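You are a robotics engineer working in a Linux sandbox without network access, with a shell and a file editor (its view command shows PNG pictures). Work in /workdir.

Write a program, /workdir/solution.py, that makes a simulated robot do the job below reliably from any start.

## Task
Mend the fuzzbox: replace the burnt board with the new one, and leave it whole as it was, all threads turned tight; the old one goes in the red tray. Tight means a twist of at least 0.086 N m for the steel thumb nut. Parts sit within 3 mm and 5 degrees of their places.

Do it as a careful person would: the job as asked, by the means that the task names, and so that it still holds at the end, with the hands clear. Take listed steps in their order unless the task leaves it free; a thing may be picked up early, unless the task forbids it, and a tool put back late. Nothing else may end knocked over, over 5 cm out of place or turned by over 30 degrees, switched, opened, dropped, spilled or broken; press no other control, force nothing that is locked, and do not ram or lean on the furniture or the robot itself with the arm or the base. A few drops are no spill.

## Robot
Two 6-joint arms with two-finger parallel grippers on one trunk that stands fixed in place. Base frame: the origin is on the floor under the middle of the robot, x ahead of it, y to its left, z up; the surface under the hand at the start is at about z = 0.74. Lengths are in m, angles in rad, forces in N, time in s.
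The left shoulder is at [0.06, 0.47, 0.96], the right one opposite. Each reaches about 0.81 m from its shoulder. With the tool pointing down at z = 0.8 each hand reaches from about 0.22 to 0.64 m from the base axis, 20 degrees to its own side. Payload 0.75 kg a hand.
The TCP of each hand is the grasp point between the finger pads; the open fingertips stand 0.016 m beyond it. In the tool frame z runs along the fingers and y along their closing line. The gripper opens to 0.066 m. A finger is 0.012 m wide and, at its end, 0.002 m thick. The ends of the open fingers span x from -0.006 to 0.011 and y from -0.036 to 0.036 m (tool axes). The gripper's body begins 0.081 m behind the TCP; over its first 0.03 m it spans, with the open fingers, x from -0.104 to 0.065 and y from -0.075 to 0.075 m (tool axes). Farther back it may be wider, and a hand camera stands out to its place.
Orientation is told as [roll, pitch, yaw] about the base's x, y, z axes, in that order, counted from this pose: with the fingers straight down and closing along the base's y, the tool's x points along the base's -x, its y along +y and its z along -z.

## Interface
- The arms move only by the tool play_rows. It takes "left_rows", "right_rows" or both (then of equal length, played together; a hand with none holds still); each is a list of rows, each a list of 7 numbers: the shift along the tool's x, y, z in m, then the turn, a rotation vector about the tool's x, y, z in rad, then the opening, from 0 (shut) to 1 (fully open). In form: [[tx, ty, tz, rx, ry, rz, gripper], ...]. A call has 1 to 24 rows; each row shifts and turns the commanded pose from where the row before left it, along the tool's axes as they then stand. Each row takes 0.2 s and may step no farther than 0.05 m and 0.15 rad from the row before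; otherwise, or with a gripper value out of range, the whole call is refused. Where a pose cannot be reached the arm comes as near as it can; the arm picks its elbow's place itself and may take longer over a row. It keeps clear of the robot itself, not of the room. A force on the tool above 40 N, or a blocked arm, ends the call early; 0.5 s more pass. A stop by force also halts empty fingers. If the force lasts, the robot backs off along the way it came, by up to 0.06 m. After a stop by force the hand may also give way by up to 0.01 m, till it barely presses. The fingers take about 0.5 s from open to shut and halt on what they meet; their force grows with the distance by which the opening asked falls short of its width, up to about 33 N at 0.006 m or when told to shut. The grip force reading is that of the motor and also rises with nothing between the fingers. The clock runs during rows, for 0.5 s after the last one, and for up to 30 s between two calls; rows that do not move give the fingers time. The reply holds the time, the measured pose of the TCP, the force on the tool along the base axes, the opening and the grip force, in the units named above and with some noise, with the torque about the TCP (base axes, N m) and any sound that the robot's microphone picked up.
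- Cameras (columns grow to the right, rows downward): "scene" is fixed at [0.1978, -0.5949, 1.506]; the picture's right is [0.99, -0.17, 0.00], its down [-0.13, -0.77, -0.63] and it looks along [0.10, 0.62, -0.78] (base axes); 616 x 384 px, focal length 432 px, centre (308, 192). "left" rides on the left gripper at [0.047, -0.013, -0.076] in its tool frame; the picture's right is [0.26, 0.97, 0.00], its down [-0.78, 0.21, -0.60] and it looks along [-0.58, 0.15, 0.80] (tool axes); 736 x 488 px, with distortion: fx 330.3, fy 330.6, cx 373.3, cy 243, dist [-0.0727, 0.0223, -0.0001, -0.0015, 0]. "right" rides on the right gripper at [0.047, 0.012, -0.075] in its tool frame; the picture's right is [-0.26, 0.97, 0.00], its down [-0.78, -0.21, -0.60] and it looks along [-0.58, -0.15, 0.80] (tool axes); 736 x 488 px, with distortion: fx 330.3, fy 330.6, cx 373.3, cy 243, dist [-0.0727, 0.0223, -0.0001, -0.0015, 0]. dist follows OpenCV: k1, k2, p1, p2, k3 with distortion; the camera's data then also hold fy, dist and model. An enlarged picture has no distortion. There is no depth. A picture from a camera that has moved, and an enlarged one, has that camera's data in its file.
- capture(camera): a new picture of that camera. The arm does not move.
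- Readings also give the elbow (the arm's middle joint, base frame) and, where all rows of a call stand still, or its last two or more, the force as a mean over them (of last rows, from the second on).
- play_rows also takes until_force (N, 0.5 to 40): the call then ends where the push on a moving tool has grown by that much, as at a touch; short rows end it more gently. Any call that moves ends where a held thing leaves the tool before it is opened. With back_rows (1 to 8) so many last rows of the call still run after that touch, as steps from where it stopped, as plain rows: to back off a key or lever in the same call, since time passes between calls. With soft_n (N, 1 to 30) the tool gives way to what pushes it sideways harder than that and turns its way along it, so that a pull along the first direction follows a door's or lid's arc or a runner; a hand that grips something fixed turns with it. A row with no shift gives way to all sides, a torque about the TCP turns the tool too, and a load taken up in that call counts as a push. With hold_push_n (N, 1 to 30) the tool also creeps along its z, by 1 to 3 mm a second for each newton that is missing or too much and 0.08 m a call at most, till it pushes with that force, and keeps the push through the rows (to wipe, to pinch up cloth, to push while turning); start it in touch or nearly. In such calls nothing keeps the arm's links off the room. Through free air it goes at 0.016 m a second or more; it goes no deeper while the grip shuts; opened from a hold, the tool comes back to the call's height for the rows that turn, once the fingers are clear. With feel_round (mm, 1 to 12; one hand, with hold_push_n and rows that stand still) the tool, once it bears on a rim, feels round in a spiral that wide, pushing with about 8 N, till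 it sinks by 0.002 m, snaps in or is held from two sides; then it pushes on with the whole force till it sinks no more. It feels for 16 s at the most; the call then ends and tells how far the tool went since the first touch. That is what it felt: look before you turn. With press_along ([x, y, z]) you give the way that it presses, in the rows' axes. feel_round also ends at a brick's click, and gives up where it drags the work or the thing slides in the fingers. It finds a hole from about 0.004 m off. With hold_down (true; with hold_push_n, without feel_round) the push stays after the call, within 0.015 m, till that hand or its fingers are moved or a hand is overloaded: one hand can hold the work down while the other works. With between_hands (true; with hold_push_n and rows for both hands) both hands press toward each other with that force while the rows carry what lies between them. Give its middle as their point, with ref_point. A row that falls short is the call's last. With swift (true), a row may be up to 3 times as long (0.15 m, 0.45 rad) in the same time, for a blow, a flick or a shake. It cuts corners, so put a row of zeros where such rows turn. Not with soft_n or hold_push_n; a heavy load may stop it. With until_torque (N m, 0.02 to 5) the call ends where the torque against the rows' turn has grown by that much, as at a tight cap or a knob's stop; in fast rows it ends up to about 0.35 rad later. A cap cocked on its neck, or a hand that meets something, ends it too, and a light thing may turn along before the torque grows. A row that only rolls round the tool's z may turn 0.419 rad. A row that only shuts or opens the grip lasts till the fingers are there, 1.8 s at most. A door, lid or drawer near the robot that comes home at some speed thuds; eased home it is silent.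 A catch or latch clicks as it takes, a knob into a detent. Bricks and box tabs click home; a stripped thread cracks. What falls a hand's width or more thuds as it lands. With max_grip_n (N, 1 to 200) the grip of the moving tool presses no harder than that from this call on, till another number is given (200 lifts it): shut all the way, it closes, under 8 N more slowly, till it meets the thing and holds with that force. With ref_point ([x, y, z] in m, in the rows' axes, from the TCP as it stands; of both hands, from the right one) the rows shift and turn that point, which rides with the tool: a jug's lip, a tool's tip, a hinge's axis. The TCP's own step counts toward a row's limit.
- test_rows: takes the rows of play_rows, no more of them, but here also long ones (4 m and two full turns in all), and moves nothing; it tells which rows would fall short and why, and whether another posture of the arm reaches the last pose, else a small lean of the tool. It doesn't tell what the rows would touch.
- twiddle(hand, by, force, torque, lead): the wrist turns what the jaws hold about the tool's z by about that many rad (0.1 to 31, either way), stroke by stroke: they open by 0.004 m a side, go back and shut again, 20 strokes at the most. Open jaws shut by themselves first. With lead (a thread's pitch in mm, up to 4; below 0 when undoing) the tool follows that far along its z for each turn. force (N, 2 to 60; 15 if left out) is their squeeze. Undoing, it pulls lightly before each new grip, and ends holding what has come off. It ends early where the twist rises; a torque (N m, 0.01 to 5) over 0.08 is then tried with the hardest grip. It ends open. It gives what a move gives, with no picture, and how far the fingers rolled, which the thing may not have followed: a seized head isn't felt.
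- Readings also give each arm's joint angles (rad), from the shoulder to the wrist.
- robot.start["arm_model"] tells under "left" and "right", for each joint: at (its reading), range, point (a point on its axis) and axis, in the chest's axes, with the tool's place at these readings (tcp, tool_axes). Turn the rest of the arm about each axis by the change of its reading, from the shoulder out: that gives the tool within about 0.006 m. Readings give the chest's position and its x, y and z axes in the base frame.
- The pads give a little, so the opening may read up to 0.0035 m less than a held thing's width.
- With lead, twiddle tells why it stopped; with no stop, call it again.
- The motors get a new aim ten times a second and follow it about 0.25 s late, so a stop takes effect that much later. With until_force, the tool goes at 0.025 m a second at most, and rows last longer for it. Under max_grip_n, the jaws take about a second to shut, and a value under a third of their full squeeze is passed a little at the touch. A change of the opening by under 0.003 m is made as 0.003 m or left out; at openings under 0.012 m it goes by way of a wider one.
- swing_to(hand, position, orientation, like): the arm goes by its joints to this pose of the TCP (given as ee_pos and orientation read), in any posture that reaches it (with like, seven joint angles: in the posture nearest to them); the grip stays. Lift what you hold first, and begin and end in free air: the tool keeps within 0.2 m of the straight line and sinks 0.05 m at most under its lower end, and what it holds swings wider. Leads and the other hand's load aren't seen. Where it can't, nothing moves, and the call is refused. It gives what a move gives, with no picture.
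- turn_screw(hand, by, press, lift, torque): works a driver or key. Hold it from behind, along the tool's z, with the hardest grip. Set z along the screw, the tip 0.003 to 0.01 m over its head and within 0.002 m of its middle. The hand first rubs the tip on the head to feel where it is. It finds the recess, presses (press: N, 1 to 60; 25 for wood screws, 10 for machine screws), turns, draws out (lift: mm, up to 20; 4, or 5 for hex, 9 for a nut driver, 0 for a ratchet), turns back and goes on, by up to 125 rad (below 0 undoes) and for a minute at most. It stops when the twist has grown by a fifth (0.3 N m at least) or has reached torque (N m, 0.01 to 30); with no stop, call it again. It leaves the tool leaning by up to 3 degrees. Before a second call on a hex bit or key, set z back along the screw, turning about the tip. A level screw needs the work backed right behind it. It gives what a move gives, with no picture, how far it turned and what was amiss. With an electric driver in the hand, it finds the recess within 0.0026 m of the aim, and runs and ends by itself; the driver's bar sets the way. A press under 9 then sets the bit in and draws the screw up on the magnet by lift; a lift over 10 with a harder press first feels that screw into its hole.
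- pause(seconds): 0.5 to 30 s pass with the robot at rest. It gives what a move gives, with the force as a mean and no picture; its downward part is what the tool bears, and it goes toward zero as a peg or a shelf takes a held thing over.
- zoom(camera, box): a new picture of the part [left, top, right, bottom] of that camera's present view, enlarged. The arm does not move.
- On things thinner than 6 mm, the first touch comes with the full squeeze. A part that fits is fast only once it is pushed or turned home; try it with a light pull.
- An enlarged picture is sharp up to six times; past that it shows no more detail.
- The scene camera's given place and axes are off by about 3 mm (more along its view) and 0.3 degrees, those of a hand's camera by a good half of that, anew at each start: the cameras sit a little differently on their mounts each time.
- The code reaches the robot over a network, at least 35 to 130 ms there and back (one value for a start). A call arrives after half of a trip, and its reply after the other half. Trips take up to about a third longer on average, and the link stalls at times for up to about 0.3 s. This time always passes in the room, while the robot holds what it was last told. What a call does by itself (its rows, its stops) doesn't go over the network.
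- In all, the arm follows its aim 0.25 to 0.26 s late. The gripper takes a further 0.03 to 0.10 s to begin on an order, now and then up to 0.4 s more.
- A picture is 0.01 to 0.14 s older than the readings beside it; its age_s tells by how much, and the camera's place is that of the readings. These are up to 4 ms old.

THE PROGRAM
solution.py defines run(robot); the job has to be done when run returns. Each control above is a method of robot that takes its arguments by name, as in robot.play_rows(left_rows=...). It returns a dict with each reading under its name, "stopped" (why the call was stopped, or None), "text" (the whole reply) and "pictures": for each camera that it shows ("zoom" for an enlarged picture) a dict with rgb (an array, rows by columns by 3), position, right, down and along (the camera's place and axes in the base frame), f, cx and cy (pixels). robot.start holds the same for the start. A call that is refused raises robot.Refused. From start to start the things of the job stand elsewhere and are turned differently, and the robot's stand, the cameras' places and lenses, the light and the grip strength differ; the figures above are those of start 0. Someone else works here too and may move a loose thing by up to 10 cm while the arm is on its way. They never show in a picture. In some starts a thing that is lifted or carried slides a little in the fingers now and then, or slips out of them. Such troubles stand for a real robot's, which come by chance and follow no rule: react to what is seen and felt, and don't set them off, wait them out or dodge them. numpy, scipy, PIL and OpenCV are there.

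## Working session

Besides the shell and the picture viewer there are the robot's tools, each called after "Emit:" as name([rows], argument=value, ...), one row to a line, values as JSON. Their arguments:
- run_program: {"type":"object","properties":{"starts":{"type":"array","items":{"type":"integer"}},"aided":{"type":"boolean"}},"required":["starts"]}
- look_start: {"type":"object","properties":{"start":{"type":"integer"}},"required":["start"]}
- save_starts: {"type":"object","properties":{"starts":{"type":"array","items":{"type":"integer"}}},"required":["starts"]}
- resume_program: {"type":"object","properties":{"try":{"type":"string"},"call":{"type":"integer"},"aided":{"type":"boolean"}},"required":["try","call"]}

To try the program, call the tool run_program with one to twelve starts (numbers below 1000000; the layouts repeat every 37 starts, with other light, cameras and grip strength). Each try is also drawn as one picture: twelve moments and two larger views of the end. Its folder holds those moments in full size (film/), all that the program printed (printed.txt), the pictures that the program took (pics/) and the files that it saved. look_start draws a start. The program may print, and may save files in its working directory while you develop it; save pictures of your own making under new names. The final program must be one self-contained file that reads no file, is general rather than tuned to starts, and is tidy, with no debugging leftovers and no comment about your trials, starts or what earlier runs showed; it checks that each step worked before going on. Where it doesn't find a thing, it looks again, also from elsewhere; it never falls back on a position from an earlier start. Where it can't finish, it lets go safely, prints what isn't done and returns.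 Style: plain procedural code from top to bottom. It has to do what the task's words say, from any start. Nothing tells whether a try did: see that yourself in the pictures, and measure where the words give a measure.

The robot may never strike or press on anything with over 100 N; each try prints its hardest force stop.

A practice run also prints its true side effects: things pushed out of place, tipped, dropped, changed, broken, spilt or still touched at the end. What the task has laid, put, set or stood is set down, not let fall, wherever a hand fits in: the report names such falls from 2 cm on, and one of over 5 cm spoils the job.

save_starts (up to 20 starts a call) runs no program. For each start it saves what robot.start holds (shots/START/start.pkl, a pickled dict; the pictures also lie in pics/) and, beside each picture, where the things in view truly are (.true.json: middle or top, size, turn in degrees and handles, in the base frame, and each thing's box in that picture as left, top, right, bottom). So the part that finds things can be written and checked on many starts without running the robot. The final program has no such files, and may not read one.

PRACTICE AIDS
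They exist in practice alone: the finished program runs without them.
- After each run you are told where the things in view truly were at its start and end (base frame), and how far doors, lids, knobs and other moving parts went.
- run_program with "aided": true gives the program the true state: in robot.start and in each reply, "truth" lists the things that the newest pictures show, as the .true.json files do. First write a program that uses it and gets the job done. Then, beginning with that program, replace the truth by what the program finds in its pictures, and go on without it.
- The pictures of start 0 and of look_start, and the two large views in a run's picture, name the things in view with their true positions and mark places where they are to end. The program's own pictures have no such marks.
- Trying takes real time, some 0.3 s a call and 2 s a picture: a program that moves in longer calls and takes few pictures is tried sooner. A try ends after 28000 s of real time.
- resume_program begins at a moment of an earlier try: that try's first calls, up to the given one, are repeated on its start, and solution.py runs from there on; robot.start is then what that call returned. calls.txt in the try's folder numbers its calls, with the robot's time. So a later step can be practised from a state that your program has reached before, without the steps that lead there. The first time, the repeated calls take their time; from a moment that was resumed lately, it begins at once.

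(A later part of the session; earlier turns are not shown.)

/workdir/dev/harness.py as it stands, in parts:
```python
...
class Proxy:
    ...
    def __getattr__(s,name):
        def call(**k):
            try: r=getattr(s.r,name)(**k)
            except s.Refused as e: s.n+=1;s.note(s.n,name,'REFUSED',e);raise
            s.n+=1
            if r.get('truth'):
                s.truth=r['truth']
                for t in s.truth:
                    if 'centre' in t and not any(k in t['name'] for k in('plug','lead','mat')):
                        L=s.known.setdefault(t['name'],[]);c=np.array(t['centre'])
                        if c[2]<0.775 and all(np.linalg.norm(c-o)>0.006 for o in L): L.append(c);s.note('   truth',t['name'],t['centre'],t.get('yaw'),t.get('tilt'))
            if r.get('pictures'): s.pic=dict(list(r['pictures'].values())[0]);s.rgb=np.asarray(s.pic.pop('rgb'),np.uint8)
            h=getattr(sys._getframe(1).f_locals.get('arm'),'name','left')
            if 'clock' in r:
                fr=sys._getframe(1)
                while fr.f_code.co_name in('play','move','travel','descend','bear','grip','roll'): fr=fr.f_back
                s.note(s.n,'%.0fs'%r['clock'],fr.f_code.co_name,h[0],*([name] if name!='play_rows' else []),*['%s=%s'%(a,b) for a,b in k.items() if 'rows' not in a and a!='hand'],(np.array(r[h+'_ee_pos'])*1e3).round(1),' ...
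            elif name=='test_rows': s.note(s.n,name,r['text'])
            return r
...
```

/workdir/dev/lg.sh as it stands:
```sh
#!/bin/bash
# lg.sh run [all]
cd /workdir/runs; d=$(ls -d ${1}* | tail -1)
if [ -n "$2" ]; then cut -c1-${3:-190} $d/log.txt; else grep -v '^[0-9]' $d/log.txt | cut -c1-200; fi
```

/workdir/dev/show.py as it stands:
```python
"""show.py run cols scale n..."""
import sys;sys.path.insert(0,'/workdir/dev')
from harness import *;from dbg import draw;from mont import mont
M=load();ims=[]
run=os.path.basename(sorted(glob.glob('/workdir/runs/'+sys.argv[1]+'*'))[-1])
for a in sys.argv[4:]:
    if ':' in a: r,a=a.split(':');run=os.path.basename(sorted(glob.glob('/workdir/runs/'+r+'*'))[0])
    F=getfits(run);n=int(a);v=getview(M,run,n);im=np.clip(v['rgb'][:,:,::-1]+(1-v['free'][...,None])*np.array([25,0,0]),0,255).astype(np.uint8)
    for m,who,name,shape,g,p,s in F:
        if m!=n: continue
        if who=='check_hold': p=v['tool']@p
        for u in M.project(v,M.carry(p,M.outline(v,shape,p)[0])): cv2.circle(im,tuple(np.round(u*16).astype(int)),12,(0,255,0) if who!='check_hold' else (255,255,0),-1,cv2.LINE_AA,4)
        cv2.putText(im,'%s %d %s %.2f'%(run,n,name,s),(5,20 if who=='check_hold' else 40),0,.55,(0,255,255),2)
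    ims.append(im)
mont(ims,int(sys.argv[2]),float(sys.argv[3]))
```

Emit:
run_program(starts=[38,55,59,69,49,47], aided=true)

```text
start 38: the program ran to its end; ended at 1424 s after 953 calls; force stops 0; side effects: none; picture: runs/035_start38/film.png
truly, at the start (base frame, m): fuzzbox case middle [0.339, -0.075, 0.769], turned -105.0 degrees; fuzzbox cover middle [0.339, -0.075, 0.793], turned -105.0 degrees; new board middle [0.336, 0.152, 0.756], turned -120.0 degrees; steel thumb nut middle [0.34, -0.016, 0.789], turned -105.0 degrees; steel thumb nut middle [0.311, -0.126, 0.789], turned -105.0 degrees; cream pedal knob middle [0.382, -0.061, 0.793], turned -105.0 degrees; cream pedal knob middle [0.37, -0.107, 0.793], turned -105.0 degrees; red tray top [0.323, -0.362, 0.744], turned -94.0 degrees; red tray middle [0.323, -0.362, 0.752], turned -94.0 degrees; blue spares tray middle [0.336, 0.152, 0.746], turned -120.0 degrees; yellow patch lead middle [0.641, -0.41, 0.748]; yellow plug middle [0.621, -0.516, 0.751], turned 0.0 degrees; black cable mat middle [0.68, -0.435, 0.742], turned -90.0 degrees; yellow plug middle [0.661, -0.516, 0.751], turned 0.0 degrees; fuzzbox leaflet middle [0.614, -0.066, 0.873], turned -84.0 degrees; green patch lead middle [0.719, -0.41, 0.748]
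truly, at the end (base frame, m): fuzzbox case middle [0.337, -0.075, 0.769], turned -104.0 degrees; fuzzbox cover middle [0.337, -0.075, 0.793], turned -103.0 degrees; steel thumb nut middle [0.337, -0.016, 0.789], turned 75.0 degrees; steel thumb nut middle [0.31, -0.127, 0.789], turned 52.0 degrees; cream pedal knob middle [0.379, -0.06, 0.793], turned -111.0 degrees; cream pedal knob middle [0.368, -0.107, 0.793], turned -114.0 degrees; burnt board middle [0.324, -0.363, 0.756], turned -159.0 degrees; red tray top [0.324, -0.362, 0.744], turned -94.0 degrees; red tray middle [0.324, -0.362, 0.752], turned -94.0 degrees; blue spares tray middle [0.336, 0.152, 0.746], turned -120.0 degrees; yellow patch lead middle [0.641, -0.41, 0.748]; yellow plug middle [0.621, -0.516, 0.751], turned 0.0 degrees

start 55: the program ran to its end; ended at 1553 s after 965 calls; force stops 0; side effects: none; picture: runs/035_start55/film.png
truly, at the start (base frame, m): fuzzbox case middle [0.32, -0.033, 0.769], turned -115.0 degrees; fuzzbox cover middle [0.32, -0.033, 0.793], turned -115.0 degrees; new board middle [0.387, 0.217, 0.756], turned -114.0 degrees; steel thumb nut middle [0.331, 0.025, 0.789], turned -115.0 degrees; steel thumb nut middle [0.283, -0.078, 0.789], turned -115.0 degrees; cream pedal knob middle [0.365, -0.027, 0.793], turned -115.0 degrees; cream pedal knob middle [0.344, -0.071, 0.793], turned -115.0 degrees; red tray top [0.351, -0.284, 0.744], turned -68.0 degrees; red tray middle [0.351, -0.284, 0.752], turned -68.0 degrees; blue spares tray middle [0.387, 0.217, 0.746], turned -114.0 degrees; fuzzbox leaflet middle [0.592, 0.001, 0.873], turned -92.0 degrees; yellow patch lead middle [0.641, -0.36, 0.748]
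truly, at the end (base frame, m): fuzzbox case middle [0.316, -0.034, 0.769], turned -115.0 degrees; fuzzbox cover middle [0.316, -0.034, 0.793], turned -115.0 degrees; steel thumb nut middle [0.327, 0.024, 0.789], turned 78.0 degrees; steel thumb nut middle [0.279, -0.08, 0.789], turned 41.0 degrees; cream pedal knob middle [0.36, -0.028, 0.793], turned -114.0 degrees; cream pedal knob middle [0.34, -0.072, 0.793], turned -118.0 degrees; burnt board middle [0.353, -0.282, 0.756], turned -148.0 degrees; red tray top [0.351, -0.284, 0.744], turned -68.0 degrees; red tray middle [0.351, -0.284, 0.752], turned -68.0 degrees; blue spares tray middle [0.387, 0.217, 0.746], turned -114.0 degrees; red plug middle [0.621, 0.436, 0.751], turned 0.0 degrees; yellow plug middle [0.621, -0.466, 0.751], turned 0.0 degrees; red patch lead middle [0.642, 0.33, 0.748]; yellow patch lead middle [0.641, -0.36, 0.748]; red plug middle [0.661, 0.436, 0.751], turned 0.0 degrees; yellow plug middle [0.661, -0.466, 0.751], turned 0.0 degrees
Trouble: the fuzzbox is no longer where it was
Trouble: the left nut is no longer where it was

start 59: the program ran to its end; ended at 1087 s after 782 calls; force stops 0; side effects: none; picture: runs/035_start59/film.png
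truly, at the start (base frame, m): fuzzbox case middle [0.387, 0.12, 0.769], turned -80.0 degrees; fuzzbox cover middle [0.387, 0.12, 0.793], turned -80.0 degrees; new board middle [0.266, 0.356, 0.756], turned -65.0 degrees; steel thumb nut middle [0.364, 0.174, 0.789], turned -80.0 degrees; steel thumb nut middle [0.383, 0.062, 0.789], turned -80.0 degrees; cream pedal knob middle [0.421, 0.151, 0.793], turned -80.0 degrees; cream pedal knob middle [0.429, 0.103, 0.793], turned -80.0 degrees; red tray top [0.309, -0.131, 0.744], turned -104.0 degrees; red tray middle [0.309, -0.131, 0.752], turned -104.0 degrees; blue spares tray middle [0.266, 0.356, 0.746], turned -65.0 degrees; fuzzbox leaflet middle [0.604, 0.141, 0.873], turned -93.0 degrees; red patch lead middle [0.642, 0.48, 0.748]; red plug middle [0.621, 0.586, 0.751], turned 0.0 degrees; grey cable mat middle [0.68, 0.505, 0.742], turned -90.0 degrees; blue patch lead middle [0.719, 0.48, 0.748]; red plug middle [0.661, 0.586, 0.751], turned 0.0 degrees
truly, at the end (base frame, m): fuzzbox case middle [0.387, 0.12, 0.769], turned -80.0 degrees; fuzzbox cover middle [0.387, 0.12, 0.793], turned -80.0 degrees; new board middle [0.266, 0.356, 0.756], turned -65.0 degrees; steel thumb nut middle [0.364, 0.174, 0.789], turned -80.0 degrees; steel thumb nut middle [0.383, 0.062, 0.789], turned -80.0 degrees; cream pedal knob middle [0.421, 0.151, 0.793], turned -80.0 degrees; cream pedal knob middle [0.429, 0.103, 0.793], turned -80.0 degrees; red tray top [0.309, -0.131, 0.744], turned -104.0 degrees; blue spares tray middle [0.266, 0.356, 0.746], turned -65.0 degrees; red tray middle [0.309, -0.131, 0.752], turned -104.0 degrees; yellow plug middle [0.621, -0.316, 0.751], turned 0.0 degrees; red patch lead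 middle [0.642, 0.48, 0.748]; fuzzbox leaflet middle [0.631, 0.145, 0.873], turned -96.0 degrees; yellow plug middle [0.661, -0.316, 0.751], turned 0.0 degrees; red plug middle [0.621, 0.586, 0.751], turned 0.0 degrees
Trouble: it found no way there; nothing moved
Trouble: it found no way there; nothing moved
Trouble: the fuzzbox was not seen clearly
Trouble: it found no way there; nothing moved

start 69: the program ran to its end; ended at 1457 s after 950 calls; force stops 0; side effects: none; picture: runs/035_start69/film.png
truly, at the start (base frame, m): fuzzbox case middle [0.323, 0.05, 0.769], turned -52.0 degrees; fuzzbox cover middle [0.323, 0.05, 0.793], turned -52.0 degrees; new board middle [0.372, 0.397, 0.756], turned -85.0 degrees; steel thumb nut middle [0.277, 0.086, 0.789], turned -52.0 degrees; steel thumb nut middle [0.348, -0.003, 0.789], turned -52.0 degrees; cream pedal knob middle [0.338, 0.092, 0.793], turned -52.0 degrees; cream pedal knob middle [0.368, 0.055, 0.793], turned -52.0 degrees; red tray top [0.315, -0.175, 0.744], turned -91.0 degrees; blue spares tray middle [0.372, 0.397, 0.746], turned -85.0 degrees; red tray middle [0.315, -0.175, 0.752], turned -91.0 degrees; fuzzbox leaflet middle [0.591, 0.08, 0.873], turned -91.0 degrees; red patch lead middle [0.642, 0.43, 0.748]; yellow patch lead middle [0.641, -0.26, 0.748]
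truly, at the end (base frame, m): fuzzbox case middle [0.321, 0.051, 0.769], turned -52.0 degrees; fuzzbox cover middle [0.321, 0.052, 0.793], turned -52.0 degrees; steel thumb nut middle [0.275, 0.088, 0.789], turned 119.0 degrees; steel thumb nut middle [0.345, -0.002, 0.789], turned 110.0 degrees; cream pedal knob middle [0.336, 0.093, 0.793], turned -54.0 degrees; cream pedal knob middle [0.366, 0.056, 0.793], turned -51.0 degrees; burnt board middle [0.32, -0.174, 0.756], turned -131.0 degrees; red tray top [0.317, -0.175, 0.744], turned -91.0 degrees; blue spares tray middle [0.372, 0.397, 0.746], turned -85.0 degrees; red tray middle [0.317, -0.175, 0.752], turned -91.0 degrees; yellow plug middle [0.621, -0.366, 0.751], turned 0.0 degrees; red patch lead middle [0.642, 0.43, 0.748]; red plug middle [0.621, 0.536, 0.751], turned 0.0 degrees; yellow plug middle [0.661, -0.366, 0.751], turned 0.0 degrees; yellow patch lead middle [0.641, -0.26, 0.748]; fuzzbox leaflet middle [0.591, 0.08, 0.873], turned -91.0 degrees
Trouble: it found no way there; nothing moved

start 49: the program ran to its end; ended at 1742 s after 1126 calls; force stops 1, the hardest at 40 N; side effects: none; picture: runs/035_start49/film.png
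truly, at the start (base frame, m): fuzzbox case middle [0.444, 0.118, 0.769], turned -98.0 degrees; fuzzbox cover middle [0.444, 0.118, 0.793], turned -98.0 degrees; new board middle [0.454, 0.408, 0.756], turned -84.0 degrees; steel thumb nut middle [0.438, 0.176, 0.789], turned -98.0 degrees; steel thumb nut middle [0.423, 0.063, 0.789], turned -98.0 degrees; cream pedal knob middle [0.485, 0.136, 0.793], turned -98.0 degrees; cream pedal knob middle [0.479, 0.089, 0.793], turned -98.0 degrees; red tray top [0.489, -0.123, 0.744], turned -53.0 degrees; blue spares tray middle [0.454, 0.408, 0.746], turned -84.0 degrees; fuzzbox leaflet middle [0.71, 0.14, 0.873], turned -84.0 degrees; red tray middle [0.489, -0.123, 0.752], turned -53.0 degrees; red patch lead middle [0.742, 0.48, 0.748]; red plug middle [0.721, 0.586, 0.751], turned 0.0 degrees; grey cable mat middle [0.78, 0.505, 0.742], turned -90.0 degrees; blue patch lead middle [0.819, 0.48, 0.748]; red plug middle [0.761, 0.586, 0.751], turned 0.0 degrees
truly, at the end (base frame, m): fuzzbox case middle [0.393, -0.012, 0.781], turned -104.0 degrees; fuzzbox cover middle [0.392, -0.008, 0.805], turned -104.0 degrees; steel thumb nut middle [0.391, 0.049, 0.794], turned 62.0 degrees; steel thumb nut middle [0.364, -0.061, 0.806], turned 85.0 degrees; cream pedal knob middle [0.433, 0.006, 0.807], turned -103.0 degrees; cream pedal knob middle [0.312, 0.232, 0.748], turned -107.0 degrees; burnt board middle [0.493, -0.123, 0.756], turned -142.0 degrees; red tray top [0.49, -0.125, 0.744], turned -53.0 degrees; blue spares tray middle [0.454, 0.408, 0.746], turned -84.0 degrees; red tray middle [0.49, -0.125, 0.752], turned -53.0 degrees
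Trouble: the left hand was stopped: stopped in row 6 (left hand): the force on the tool passed its limit at 40 N (the readings are from after the stop); the commanded pose is now the measured one
Trouble: the fuzzbox is no longer where it was
Trouble: the fuzzbox is no longer where it was
Trouble: the fuzzbox is no longer where it was
Trouble: the right knob is no longer where it was
Trouble: the fuzzbox is no longer where it was
Trouble: the fuzzbox is no longer where it was

start 47: the program ran to its end; ended at 1426 s after 892 calls; force stops 0; side effects: none; picture: runs/035_start47/film.png
truly, at the start (base frame, m): fuzzbox case middle [0.384, -0.001, 0.769], turned -97.0 degrees; fuzzbox cover middle [0.384, -0.001, 0.793], turned -97.0 degrees; new board middle [0.311, 0.288, 0.756], turned -122.0 degrees; steel thumb nut middle [0.378, 0.057, 0.789], turned -97.0 degrees; steel thumb nut middle [0.363, -0.056, 0.789], turned -97.0 degrees; cream pedal knob middle [0.425, 0.018, 0.793], turned -97.0 degrees; cream pedal knob middle [0.419, -0.03, 0.793], turned -97.0 degrees; red tray top [0.266, -0.239, 0.744], turned -82.0 degrees; red tray middle [0.266, -0.239, 0.752], turned -82.0 degrees; blue spares tray middle [0.311, 0.288, 0.746], turned -122.0 degrees; fuzzbox leaflet middle [0.614, 0.04, 0.873], turned -99.0 degrees; yellow patch lead middle [0.641, -0.31, 0.748]; yellow plug middle [0.621, -0.416, 0.751], turned 0.0 degrees; black cable mat middle [0.68, -0.335, 0.742], turned -90.0 degrees; yellow plug middle [0.661, -0.416, 0.751], turned 0.0 degrees; green patch lead middle [0.719, -0.31, 0.748]
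truly, at the end (base frame, m): fuzzbox case middle [0.384, -0.001, 0.769], turned -97.0 degrees; fuzzbox cover middle [0.385, 0.0, 0.793], turned -97.0 degrees; steel thumb nut middle [0.378, 0.058, 0.789], turned 69.0 degrees; steel thumb nut middle [0.363, -0.055, 0.789], turned 71.0 degrees; cream pedal knob middle [0.425, 0.018, 0.793], turned -116.0 degrees; cream pedal knob middle [0.419, -0.029, 0.793], turned -105.0 degrees; burnt board middle [0.266, -0.239, 0.756], turned -131.0 degrees; red tray top [0.266, -0.239, 0.744], turned -82.0 degrees; blue spares tray middle [0.311, 0.287, 0.746], turned -122.0 degrees; red tray middle [0.266, -0.239, 0.752], turned -82.0 degrees; yellow plug middle [0.621, -0.416, 0.751], turned 0.0 degrees; red plug middle [0.621, 0.486, 0.751], turned 0.0 degrees; red patch lead middle [0.642, 0.38, 0.748]; yellow patch lead middle [0.641, -0.31, 0.748]; yellow plug middle [0.661, -0.416, 0.751], turned 0.0 degrees; red plug middle [0.661, 0.486, 0.751], turned 0.0 degrees
```

```bash
cd /workdir; dev/lg.sh 035_start59 all 150 | grep -v ' look ' | head -64; dev/lg.sh 035_start69 all 150 | grep -B5 -A4 REFUSED
```

```text
===== 0 get_bearings the fuzzbox
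   truth fuzzbox case [0.387, 0.12, 0.769] -80.0 0
   truth new board [0.266, 0.356, 0.756] -65.0 0
   truth blue spares tray [0.266, 0.356, 0.746] -65.0 0
   truth red tray [0.309, -0.131, 0.752] -104.0 0
1 2s swing r swing_to position=[0.3020158676987817, -0.37924641013383004, 0.975905791917973] like=[0.3577138149307043, -0.2883283405517792, 0.0, 2.181
2 5s look_from l [334.2  59.9 989.1] F [-8 14 -5] Tz 0.09 w 66.0/0
  see 4 scan fuzzbox sup 0.91 at [380.8 132.7 780.4] d [ -9.2 102.7  -2.6  -1.4   2.  -78.5]
5 11s calibrate l [340.6 148.7 916.2] F [ 8 -8 -1] Tz 0.06 w 66.0/0
  see 7 calibrate fuzzbox sup 0.88 at [385.2 130.6 778.8] d [ 4.4 -2.2 -4.2 -0.1  2.   0.8]
8 15s calibrate l [402.8 176.6 867.5] F [-6  4  1] Tz 0.08 w 66.0/0
  see 10 calibrate fuzzbox sup 0.83 at [396.4 128.1 783.8] d [ 1.1 -3.4  0.8  0.2  0.6  0.1]
11 18s calibrate l [355.  207.7 863.1] F [ 6 -4 -2] Tz -0.16 w 66.0/0
  see 13 calibrate fuzzbox sup 0.80 at [396.5 126.3 782.3] d [-1.2 -2.7 -0.7  0.2 -0.1 -0. ]
14 22s calibrate l [370.7 131.3 858.1] F [-9 10  0] Tz -0.1 w 66.0/0
  see 16 calibrate fuzzbox sup 0.78 at [398.4 127.3 783.6] d [-0.2  0.2  0.6 -0.  -0.2 -0.1]
17 27s calibrate l [389.3 101.1 863.6] F [10 -8 -2] Tz -0.08 w 66.0/0
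  see 19 calibrate fuzzbox sup 0.87 at [397.6 126.6 783. ] d [-1.  -0.4 -0.   0.5  0.2  0. ]
20 31s calibrate l [355.8 108.7 852.9] F [ 7 -9 -2] Tz 0.12 w 66.0/0
  see 22 calibrate fuzzbox sup 0.81 at [398.4 126.5 783.6] d [-0.1  0.2  0.6 -0.1  0.  -0.2]
23 34s calibrate l [358.8 146.4 848. ] F [ 6 -8 -3] Tz 0.14 w 66.0/0
  see 25 calibrate fuzzbox sup 0.77 at [398.7 126.4 782.5] d [ 0.2  0.2 -0.5 -0.1 -0.3 -0. ]
calib left 7 2.29 [  0.    2.8  -2.8 -29.2 -30.9 -22.   -0.   -0.    1.5  -0.8  -0.4  -1.9   0.1   3.2   0.1] [0.3985 0.1262 0.783 ]
26 37s rest l [356.9 148.8 884.1] F [-1  1 -6] Tz 0.05 w 66.0/0
27 38s swing l swing_to position=[0.29396641715750027, 0.37576903619619373, 0.9763922259451828] like=[0.3594877842955941, -0.2885931426270649, 0.0, 2.
28 42s calibrate r [342.9  60.8 909.3] F [ -8 -15  -2] Tz -0.08 w 66.0/0
  see 30 calibrate fuzzbox sup 0.70 at [398.1 117.9 774.6] d [-0.5 -8.3 -8.4 -2.2 -2.7 -0.9]
31 46s calibrate r [397.8  55.4 857.8] F [11 17 -2] Tz -0.04 w 66.0/0
  see 33 calibrate fuzzbox sup 0.82 at [396.6 127.1 784.5] d [-1.9  0.9  1.5  0.2 -0.2  0.1]
34 50s calibrate r [371.7  34.3 850.6] F [ 8 12 -2] Tz 0.13 w 66.0/0
  see 36 calibrate fuzzbox sup 0.55 at [398.4 127.  784.2] d [-0.1  0.8  1.2 -0.1  0.2  0.3]
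37 53s calibrate r [344.3  70.8 853.4] F [ -7 -14   0] Tz 0.12 w 66.0/0
  see 39 calibrate fuzzbox sup 0.49 at [399.1 125.9 782.6] d [ 0.6 -0.3 -0.4 -0.   0.2 -0.1]
40 58s calibrate r [359.6 114.6 850.2] F [10 17 -1] Tz 0.1 w 66.0/0
  see 42 calibrate fuzzbox sup 0.83 at [398.2 125.6 782.7] d [-0.3 -0.5 -0.3 -0.6 -0.1  0.1]
43 61s calibrate r [334.5 100.7 843.6] F [ 8 16 -2] Tz -0.02 w 66.0/0
  see 45 calibrate fuzzbox sup 0.73 at [398.7 125.3 782.4] d [ 0.3 -0.8 -0.6 -0.3 -0.1 -0.1]
46 65s calibrate r [351.6  76.4 841.4] F [ 8 18 -1] Tz -0.12 w 66.0/0
  see 48 calibrate fuzzbox sup 0.44 at [398.7 125.8 783.3] d [ 0.3 -0.4  0.3 -0.2  0.2 -0.5]
calib right 4 1.37 [ -7.   -7.7  -5.4  64.    0.7 -24.1  15.8  -2.2   1.1   0.8   1.   -0.3  -2.9   2.3  -0.1] [0.3984 0.1262 0.783 ]
49 68s look_from l [294.4 153.7 979.2] F [-5  7 -4] Tz -0.09 w 66.0/0 left hand out of reach, approached as far as the arm can: row 9 (row 9: the arm 
  see 51 scan fuzzbox sup 0.88 at [399.  126.3 780.8] d [ 9.  96.3 -2.2 -0.4 -0.4 -0.3]
52 73s rest r [352.4  75.6 842.7] F [ 7 13 -3] Tz -0.07 w 66.0/0 right hand out of reach, approached as far as the arm can: row 1 (row 1: the arm woul
53 75s swing r swing_to position=[0.2900031482157693, -0.3867223137102827, 0.9760464789701383] like=[0.3959472287461259, -0.3269658182693802, 0.0, 2.2
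54 77s calibrate l [347.5 143.6 916.4] F [-7  8 -1] Tz 0.08 w 66.0/0
  see 56 calibrate fuzzbox sup 0.87 at [398.5 126.1 782.3] d [-0.5 -0.2 -0.7 -0.4 -0.   0.3]
57 82s calibrate l [404.3 175.2 869.6] F [ 0 -2  2] Tz 0.09 w 66.0/0
  see 59 calibrate fuzzbox sup 0.81 at [397.7 127.9 783.6] d [ 1.  -2.8  0.6  0.2  0.6  0.1]
60 85s calibrate l [355.2 206.7 863.4] F [ 6 -6 -2] Tz -0.12 w 66.0/0
  see 62 calibrate fuzzbox sup 0.80 at [396.4 126.5 782. ] d [-1.2 -2.3 -1.   0.2  0.  -0.1]
63 89s calibrate l [371.3 130.6 858.3] F [-9 11  1] Tz -0.02 w 66.0/0
  see 65 calibrate fuzzbox sup 0.78 at [398.4 127.1 783.4] d [-0.1  0.2  0.4 -0.2 -0.1 -0.1]
66 94s calibrate l [389.7  99.8 863.1] F [10 -8 -2] Tz -0.05 w 66.0/0
  see 68 calibrate fuzzbox sup 0.86 at [397.7 126.2 783. ] d [-0.8 -0.6 -0.   0.5  0.1  0.1]
69 97s calibrate l [356.8 110.  852.1] F [ 8 -9 -2] Tz 0.12 w 66.0/0
  see 71 calibrate fuzzbox sup 0.81 at [398.4 126.2 783.4] d [-0.1  0.2  0.4  0.   0.  -0.2]
72 101s calibrate l [358.1 144.3 848.4] F [ 7 -9 -2] Tz 0.1 w 66.0/0
  see 74 calibrate fuzzbox sup 0.78 at [398.7 126.1 782.3] d [ 0.2  0.2 -0.7 -0.  -0.3 -0.1]
calib left 7 2.13 [  0.1   1.9  -3.5 -29.  -30.1 -17.8  -0.   -0.    1.2  -0.9  -0.7  -1.7  -0.6   3.2   0.1] [0.3985 0.1259 0.783 ]
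75 104s rest l [356.9 145.5 883.1] F [-1  0 -5] Tz 0.02 w 66.0/0
76 105s swing l swing_to position=[0.29204074464694973, 0.377215169891846, 0.9743634498469288] like=[0.3594737707396811, -0.28810660486823086, 0.0, 2.
77 109s calibrate r [335.5  60.3 910.3] F [ -8 -14  -2] Tz -0.06 w 66.0/0
  see 79 calibrate fuzzbox sup 0.67 at [398.2 126.2 782.7] d [-0.4  0.3 -0.3 -0.1  0.1 -0.4]
80 113s calibrate r [398.7  57.4 864.6] F [ 9 16 -1] Tz -0.08 w 66.0/0
173 243s unplug l [418.9  55.2 810.1] F [-4  6 -7] Tz -0.01 w 18.2/33 heard: pop
pulled the left knob 16 True
174 246s lift_off l [418.7  55.2 829.2] F [-1  1 -5] Tz -0.07 w 18.2/33
175 248s rest r [397.5  10.4 793.3] F [-2 -4  2] Tz 0.05 w 0.0/25
176 251s rest r [331.6 -19.3 883. ] F [ 4  8 -5] Tz 0.09 w 0.0/25
177 swing_to REFUSED it found no way there; nothing moved
TROUBLE take_off_knob it found no way there; nothing moved
178 252s recover l [419.4  53.9 831.8] F [ 2 -1 -4] Tz -0.06 w 18.2/33
179 254s recover l [418.8  54.7 861. ] F [ 0  0 -5] Tz 0.04 w 18.2/33
180 257s swing r swing_to position=[0.2973347617322506, -0.3794090618148092, 0.9797322167234168] like=[0.2792724215600319, -0.30275699853641574, 0.0, 
```

```bash
cd /workdir; dev/lg.sh 035_start55 all 140 | grep -v ' look ' | grep -B7 -A7 TROUBLE;  echo; dev/lg.sh 035_start49 all 140 | grep -v ' look ' | grep -m1 -B28 -A22 TROUBLE
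```

```text
278 422s wind_back l [376.9  17.4 803. ] F [ 5 -7  8] Tz 0.08 w 19.5/33
279 425s screw l [376.   16.7 803.5] F [ 4 -6  7] Tz -0.09 w 19.1/33
280 426s wind_back l [374.   19.5 798.8] F [-4  6  2] Tz -0.04 w 42.2/0
   truth fuzzbox case [0.36, -0.059, 0.769] -108.0 0
281 430s wind_back l [386.5  30.2 797.1] F [3 1 1] Tz 0.09 w 41.6/0
  see 283 glimpse fuzzbox sup 0.00 at [380.5 -30.5 783.6] d [ 0.1  0.  -0.  -0.   0.  -0.1]
  see 283 glimpse fuzzbox sup 0.00 at [372.4 -48.5 783.6] d [ -8. -18.   0.   0.   0.  -0.]
TROUBLE take_off_nut the fuzzbox is no longer where it was
284 433s rest l [383.5  29.9 880.9] F [ 0 -2 -5] Tz 0.05 w 42.2/0
285 435s swing l swing_to position=[0.30036099035491015, 0.3736116349771536, 0.978600146936095] like=[0.38764771097224787, -0.30355587567632
286 438s look_from l [ 338.4  436.9 1000.5] F [-5  0 -3] Tz -0.11 w 66.0/0
289 442s look_from l [291.8 110.7 996.5] F [-6  8 -2] Tz -0.08 w 66.0/0
292 447s look_from l [ 396.7  292.9 1000.1] F [ 7 -6  0] Tz 0.12 w 66.0/0
spot the left nut 0.02957845753969178 [0.292 0.108 0.74 ]
295 452s look_from l [341.9 -13.3 849. ] F [0 2 2] Tz -0.07 w 66.0/0
--
617 936s swing r swing_to position=[0.2969293095893591, -0.3890641711245929, 0.9744017165977158] like=[0.35928895486241685, -0.2849350606881
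618 939s look_from l [264.2 110.3 835.1] F [ 0 -1  3] Tz -0.09 w 66.0/0
  see 620 glimpse left nut sup 0.78 at [292.6 108.1 740. ] d [-0.7 -0.2  0.  -0.   0.  -0. ]
   truth steel thumb nut [0.352, 0.087, 0.746] 103.0 0
621 943s look_from l [287.3  96.7 799. ] F [0 0 3] Tz -0.02 w 66.0/0
  see 623 glimpse left nut sup 0.00 at [292.6 108.1 740. ] d [0. 0. 0. 0. 0. 0.]
  see 623 glimpse left nut sup 0.00 at [310.6  90.1 740. ] d [ 18. -18.   0.   0.   0.   0.]
TROUBLE put_on the left nut is no longer where it was
624 946s rest l [286.9  96.4 886.3] F [ 0 -2 -6] Tz 0.06 w 66.0/0
625 947s swing l swing_to position=[0.3008577537627385, 0.3713602988218567, 0.9781737750181214] like=[0.38764771097224787, -0.30355587567632
626 951s look_from l [261.4 110.9 830.4] F [0 0 2] Tz 0.06 w 66.0/0
  see 628 glimpse left nut sup 0.00 at [292.6 108.1 740. ] d [0. 0. 0. 0. 0. 0.]
  see 628 glimpse left nut sup 0.00 at [310.6  90.1 740. ] d [ 18. -18.   0.   0.   0.   0.]
629 956s look_from l [232.2  91.8 821.1] F [ 1 -1  3] Tz -0.05 w 66.0/0
  see 631 glimpse left nut sup 0.00 at [292.6 108.1 740. ] d [0. 0. 0. 0. 0. 0.]

199 303s swing r swing_to position=[0.4162708813751311, -0.0006190268485781747, 0.8962749472044536] like=[0.9418817868625939, 0.526607311923
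200 305s hold_box r [414.9  -5.  834.9] F [-3 -6  4] Tz 0.11 w 0.0/26
201 306s hold_box r [416.1  -4.7 815.8] F [-5 -6  5] Tz -0.02 w 0.0/26
202 307s hold_box r [416.3  -4.2 806.8] F [-4 -6  5] Tz -0.09 w 0.0/26
203 308s hold_box r [418.   -3.  804.3] F [-4 -5  6] Tz -0.02 w 0.0/26
204 311s hold_box r [417.3  -2.1 803.6] F [ 1  4 24] Tz -0.08 w 0.0/26
205 315s look_from l [434.2  48.5 844.6] F [ 1 -2  2] Tz 0.05 w 65.9/0
  see 207 glimpse fuzzbox sup 0.83 at [400.9  76.1 783.1] d [ 0.2 -0.1 -0.   0.  -0.  -0. ]
208 318s reach_for l [433.2  48.5 834.2] F [1 0 3] Tz 0.03 w 33.0/0
209 319s reach_for l [434.3  49.9 817.3] F [ 1 -3  3] Tz -0.01 w 33.0/0
210 320s reach_for l [434.7  49.6 808.8] F [ 1 -2  2] Tz -0.11 w 33.0/0
211 321s reach_for l [433.6  51.4 800. ] F [-3  5  2] Tz -0.06 w 33.0/0
212 322s grasp l [432.6  50.4 799.9] F [-8  8  1] Tz -0.04 w 18.4/33
213 324s unplug l [432.6  50.4 799.9] F [ 2 -3 -7] Tz -0.06 w 18.4/33
214 325s unplug l [432.6  50.3 799.8] F [  6  -6 -10] Tz 0.02 w 18.4/33
215 326s unplug l [432.9  50.  804.4] F [ 6 -7 -3] Tz -0.01 w 18.2/33 heard: pop
pulled the right knob 10 True
216 328s lift_off l [434.3  48.6 826.5] F [ 6 -8 -4] Tz -0.03 w 18.2/32
217 331s rest r [416.7  -1.9 805.1] F [0 0 1] Tz -0.03 w 0.0/26
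218 334s rest r [372.5 -58.  896. ] F [ 5  5 -6] Tz -0.01 w 0.0/26
219 337s swing r swing_to position=[0.30329121442868673, -0.3729773572105806, 0.9776656103834085] like=[0.3183607561093863, -0.2932547258398
220 342s set_down l [340.1 392.  792. ] F [ 1 -1  3] Tz 0.07 w 18.2/33
  fit 222 check_hold sup 0.57 d [-0.1 -0.1  0.2  0.   0.2  0. ]
   truth cream pedal knob [0.338, 0.392, 0.767] -66.0 1
223 344s set_down l [338.  393.1 774. ] F [ 3 -1  4] Tz 0.07 w 18.2/33
   truth cream pedal knob [0.336, 0.393, 0.754] -66.0 1
224 346s set_down l [335.9 393.7 761.1] F [ 2 -1  2] Tz 0.04 w 18.2/32
225 348s set_down l [334.2 394.4 756.4] F [ 2 -1  3] Tz 0.0 w 18.2/33 stopped in row 6 (left hand): the force on the tool passed its limit a
TROUBLE take_off_knob the left hand was stopped: stopped in row 6 (left hand): the force on the tool passed its limit at 40 N (the readings 
226 349s recover l [334.2 394.4 756.4] F [ 1 -1  2] Tz -0.03 w 18.2/33
227 351s recover l [339.4 392.3 792.4] F [ 0  0 -5] Tz -0.04 w 18.2/33
228 352s swing r swing_to position=[0.30329121442868673, -0.3729773572105806, 0.9776656103834085] like=[0.3183607561093863, -0.2932547258398
229 354s look_from l [ 334.3  442.8 1003.1] F [-7  0 -3] Tz -0.11 w 18.2/33
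232 359s look_from l [295.7 123.8 996.8] F [-6  8 -3] Tz -0.06 w 18.2/34
235 363s look_from l [ 397.6  302.5 1002.7] F [ 8 -6  1] Tz 0.12 w 18.2/33
spot the right knob 0.025729410477030156 [0.34  0.392 0.74 ]
238 368s set_down l [338.1 393.  790.1] F [1 0 3] Tz 0.0 w 18.2/33
  fit 240 check_hold sup 0.53 d [-0.2  0.   0.5  0.   0.1 -0. ]
241 371s set_down l [336.8 393.2 773.6] F [ 2 -1  4] Tz 0.03 w 18.2/33
242 372s set_down l [335.9 393.5 759.7] F [ 2 -1  3] Tz 0.01 w 18.2/33
243 374s set_down l [335.7 393.9 756.2] F [-4  3 30] Tz -0.1 w 18.2/33
down the right knob [  0.6   0.3   1.1   2.   -4.7 427.3]
244 375s let_go l [335.4 393.7 756.4] F [-3  0  0] Tz 0.01 w 18.2/33
   truth cream pedal knob [0.336, 0.393, 0.748] -66.0 0
245 376s let_go l [336.2 392.9 756.6] F [ 1 -1 -2] Tz 0.0 w 32.3/0
246 378s withdraw l [338.1 392.9 793.4] F [-1  1 -4] Tz 0.02 w 32.3/0
247 380s rest l [337.5 393.8 884.2] F [ 0  0 -5] Tz 0.1 w 32.3/0
248 381s swing l swing_to position=[0.29634804443435836, 0.38137641651821075, 0.9691933161740012] like=[0.35876180058086043, -0.288747633133
===== 4 take_off_nut the left nut
249 383s look_from l [333.6 440.7 994.6] F [-8  0 -3] Tz -0.1 w 65.9/0
252 387s look_from l [297.3 124.7 991.1] F [-6  8 -3] Tz -0.03 w 65.9/0
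```

```bash
cd /workdir; sed -i "s/if 'rows' not in a and a!='hand'\]/if 'rows' not in a and a not in('hand','position','like','orientation')]/" dev/harness.py; sed -i 's/position=.*orientation=\[[^]]*\]//' runs/035*/log.txt; dev/lg.sh 035_start49 all 150 | sed -n '/===== 16 /,$p' | grep -v ' look ' | head -64; dev/lg.sh 035_start55 all 140 | sed -n '/^261 /,/^281 /p' | grep -v ' look '; dev/lg.sh 035_start59 all 400 | grep 'out of reach' | cut -c60-400 | sed 's/.*as far as the arm can//; s/row [0-9]*//g' | sort | uniq -c | sort -rn | head -5
```

```text
===== 16 plug_in the right knob
977 1524s look_from l [311.4 388.6 835.8] F [2 0 3] Tz 0.07 w 65.9/0
  see 979 glimpse right knob sup 0.76 at [340.1 392.2 740.1] d [-0.5 -0.1  0.1 -0.   0.  -0. ]
980 1528s look_from l [336.8 393.5 798.2] F [1 0 4] Tz -0.04 w 65.9/0
  see 982 glimpse right knob sup 0.74 at [340.8 391.4 740.2] d [ 0.7 -0.8  0.1 -0.   0.   0. ]
  see 982 glimpse right knob sup 0.74 at [340.8 391.4 740.2] d [ 0.7 -0.8  0.1 -0.   0.   0. ]
983 1531s reach_for l [336.7 393.4 786.5] F [1 0 3] Tz -0.11 w 33.0/0
984 1532s reach_for l [337.1 393.5 771.7] F [1 2 4] Tz -0.03 w 33.0/0
985 1534s reach_for l [334.3 392.6 761.9] F [0 0 3] Tz 0.0 w 33.0/0
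986 1535s reach_for l [335.9 393.1 757.3] F [-2  0  5] Tz 0.03 w 33.0/0
987 1536s grasp l [337.7 394.3 757.2] F [-1  1  8] Tz 0.02 w 18.2/32
988 1537s pick_up l [339.  393.5 780. ] F [ 1 -1 -6] Tz 0.02 w 18.2/33
989 1542s sight_seat l [414.2 -27.7 846.4] F [-6  8  1] Tz 0.13 w 18.2/33
  fit 991 check_hold sup 0.52 d [-1.  -0.1 -0.1 -0.   0.  -0. ]
  see 991 glimpse fuzzbox sup 0.85 at [377.2  18.2 782.7] d [ 0.8 -0.4 -0.8 -0.  -0.   0.5]
  fit 991 sight_seat sup 0.59 d [-0.8  0.1 -0.   0.  -0.  -0. ]
992 1545s lower_in l [406.   -9.4 830.7] F [-6  9  1] Tz -0.1 w 18.2/33
993 1546s lower_in l [407.1 -11.2 827. ] F [ 3 -3  2] Tz 0.03 w 18.2/33
994 1547s lower_in l [406.4 -10.2 821.9] F [ 2 -3  2] Tz -0.05 w 18.2/33
995 1548s lower_in l [406.  -10.3 817.9] F [0 2 2] Tz -0.08 w 18.2/33
aim the right knob [ 0.2 -0.4 16.2 -2.6 -2.6  0.5] [0. 0. 0.]
996 1552s lower_in l [406.3 -11.1 806.6] F [-3  4 10] Tz -0.07 w 17.3/33
   over seat 4.9 [  0.4  -1.3   4.9  -4.2 -10.9  -0.1]
997 1553s lower_in l [406.3 -11.  806.6] F [ 4 -5 11] Tz -0.02 w 17.3/33
   pushed 4.9 [  0.4  -1.1   4.9  -4.2 -10.    1.5]
   truth fuzzbox case [0.368, 0.023, 0.769] -103.0 0
998 1555s lower_in l [403.1  -7.5 807.6] F [  2  -2 -11] Tz 0.01 w 17.3/33
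999 1557s sight_seat l [418.1 -29.  853.2] F [ 1 -2  3] Tz 0.04 w 17.3/33
  fit 1001 check_hold sup 0.27 d [ 0.4 -0.1  0.1 -0.  -0.   0. ]
  see 1001 glimpse fuzzbox sup 0.04 at [379.   17.8 783.1] d [ 1.8 -0.4  0.4  0.  -0.  -0.6]
  see 1001 glimpse fuzzbox sup 0.28 at [363.7   8.5 782.7] d [-13.4  -9.8  -0.    0.   -0.    1.4]
1002 1561s look_from r [ 255.2 -121.1  909. ] F [-3 -5  0] Tz -0.06 w 65.9/0
  see 1004 glimpse fuzzbox sup 0.02 at [377.4  18.6 782.9] d [ 0.2  0.3  0.2 -0.  -0.  -0. ]
  see 1004 glimpse fuzzbox sup 0.13 at [397.6  -1.5 784.3] d [ 20.4 -19.7   1.6   0.    0.    1.1]
TROUBLE plug_in the fuzzbox is no longer where it was
1005 1563s recover l [417.9 -28.3 851.7] F [0 0 2] Tz 0.07 w 17.3/33
1006 1565s recover l [417.  -27.4 879.1] F [ 0 -3 -4] Tz 0.06 w 17.3/33
1007 1567s swing r swing_to  [ 301.2 -372.   971.2] F [6 3 1] Tz -0.07 w 65.9/0
1008 1572s look_from l [ 333.2  441.7 1004.1] F [ 4 -2 -1] Tz 0.11 w 17.3/33
1011 1576s look_from l [296.3 123.8 997.3] F [-7  8 -3] Tz -0.08 w 17.3/33
1014 1580s look_from l [396.5 302.9 999.7] F [ 7 -6  1] Tz 0.11 w 17.3/33
spot the right knob 0.03421349983695834 [0.316 0.228 0.74 ]
1017 1585s set_down l [312.9 230.2 790.3] F [-1  1  2] Tz 0.01 w 17.3/33
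  fit 1019 check_hold sup 0.26 d [-0. -0.  0. -0.  0.  0.]
   truth cream pedal knob [0.31, 0.229, 0.766] -112.0 19
1020 1587s set_down l [313.3 229.5 775.6] F [ 1 -1  2] Tz -0.05 w 17.3/33
   truth cream pedal knob [0.311, 0.23, 0.753] -112.0 20
1021 1589s set_down l [314.  231.4 762.7] F [ 0 -1  2] Tz -0.05 w 17.3/33
1022 1590s set_down l [315.1 230.9 757.5] F [-8  7 22] Tz 0.12 w 17.3/33
down the right knob [  2.2  -0.4   0.6  -3.2  -6.9 -68.2]
1023 1592s let_go l [315.6 231.5 757.4] F [2 0 0] Tz -0.02 w 17.3/33
1024 1593s let_go l [315.2 231.7 757.4] F [-2  1 -2] Tz 0.01 w 31.4/0
1025 1594s withdraw l [316.4 231.1 794.6] F [ 0  1 -6] Tz -0.04 w 31.2/0
1026 1596s rest l [316.6 232.  883.4] F [ 0 -1 -5] Tz 0.01 w 31.2/0
1027 1598s swing l swing_to  [298.3 379.8 969.3] F [ 5 -2  2] Tz 0.07 w 31.2/0
1028 1600s look_from l [289.5 237.6 831.7] F [ 1 -1  4] Tz 0.05 w 65.9/0
  see 1030 glimpse right knob sup 0.69 at [318.6 230.2 740.1] d [ 0.5  2.6  0.1 -0.  -0.   0. ]
  see 1030 glimpse right knob sup 0.71 at [318.6 230.3 740.1] d [ 0.5  2.6  0.1  0.  -0.   0. ]
   truth cream pedal knob [0.296, 0.158, 0.748] -110.0 0
1031 1604s look_from l [316.1 233.6 796.6] F [ 1 -1  3] Tz 0.08 w 65.9/0
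  see 1033 glimpse right knob sup 0.00 at [318.6 230.2 740.1] d [0. 0. 0. 0. 0. 0.]
  see 1033 glimpse right knob sup 0.00 at [314.6 218.2 740.1] d [ -4. -12.   0.   0.   0.  -0.]
TROUBLE plug_in the right knob is no longer where it was
1034 1607s rest l [316.4 235.  884.3] F [ 0  0 -5] Tz -0.05 w 65.9/0
261 399s wind_back l [378.1  24.2 798.4] F [-2  4  4] Tz 0.09 w 42.2/0
  see 263 glimpse fuzzbox sup 0.87 at [380.7 -30.4 783.5] d [-0.1  0.1  0.1 -0.  -0.1  0.1]
264 402s wind_back l [376.7  17.3 803.3] F [-1  2 -3] Tz -0.1 w 42.2/0
265 403s wind_back l [375.5  18.8 800.9] F [  8 -11  -3] Tz -0.04 w 42.2/0
   wind [-0.3 -0.3 -0.4  1.   0.6  0.9] 0.7
266 404s wind_back l [375.2  19.4 800.5] F [  8 -11   0] Tz -0.05 w 19.5/33
267 406s wind_back l [375.2  19.5 800.3] F [ 6 -9  7] Tz -0.06 w 19.5/33
268 409s screw l [375.6  19.9 800.8] F [0 2 4] Tz -0.08 w 19.1/33
269 411s wind_back l [375.5  19.8 800.9] F [-2  2  0] Tz 0.0 w 42.2/0
270 414s wind_back l [376.1  23.7 798.2] F [0 1 2] Tz 0.11 w 42.2/0
  see 272 glimpse fuzzbox sup 0.85 at [380.4 -30.5 783.6] d [-0.3 -0.1  0.1 -0.  -0.1  0.1]
273 417s wind_back l [374.1  20.4 800.8] F [-3  6 -1] Tz -0.07 w 42.2/0
274 418s wind_back l [374.4  20.  801.3] F [-3  6  0] Tz -0.01 w 42.2/0
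275 419s wind_back l [375.5  18.7 804. ] F [-7 10  1] Tz -0.11 w 42.2/0
276 420s wind_back l [376.2  17.3 803.3] F [-2  2  2] Tz -0.02 w 42.2/0
   wind [ 0.8 -1.7  1.2 -5.4 -4.1  0.4] 1.4
277 421s wind_back l [376.9  17.4 803.1] F [ 2 -2  4] Tz 0.08 w 19.5/33
278 422s wind_back l [376.9  17.4 803. ] F [ 5 -7  8] Tz 0.08 w 19.5/33
279 425s screw l [376.   16.7 803.5] F [ 4 -6  7] Tz -0.09 w 19.1/33
280 426s wind_back l [374.   19.5 798.8] F [-4  6  2] Tz -0.04 w 42.2/0
   truth fuzzbox case [0.36, -0.059, 0.769] -108.0 0
281 430s wind_back l [386.5  30.2 797.1] F [3 1 1] Tz 0.09 w 41.6/0
      3 :  (: the arm would meet the other arm; short by 0.024 m and 0.017 rad)
      3 :  (: the arm would meet the other arm; short by 0.021 m and 0.017 rad)
      2 :  (: the arm would meet the other arm; short by 0.027 m and 0.122 rad)
      2 :  (: the arm would meet the other arm; short by 0.004 m and 0.0 rad)
      1 :  (: the arm would meet the other arm; short by 0.029 m and 0.035 rad)
```

```bash
cd /workdir; python3 dev/show.py 035_start59 2 0.9 36 39 45 48
```

```text
(no output)
```

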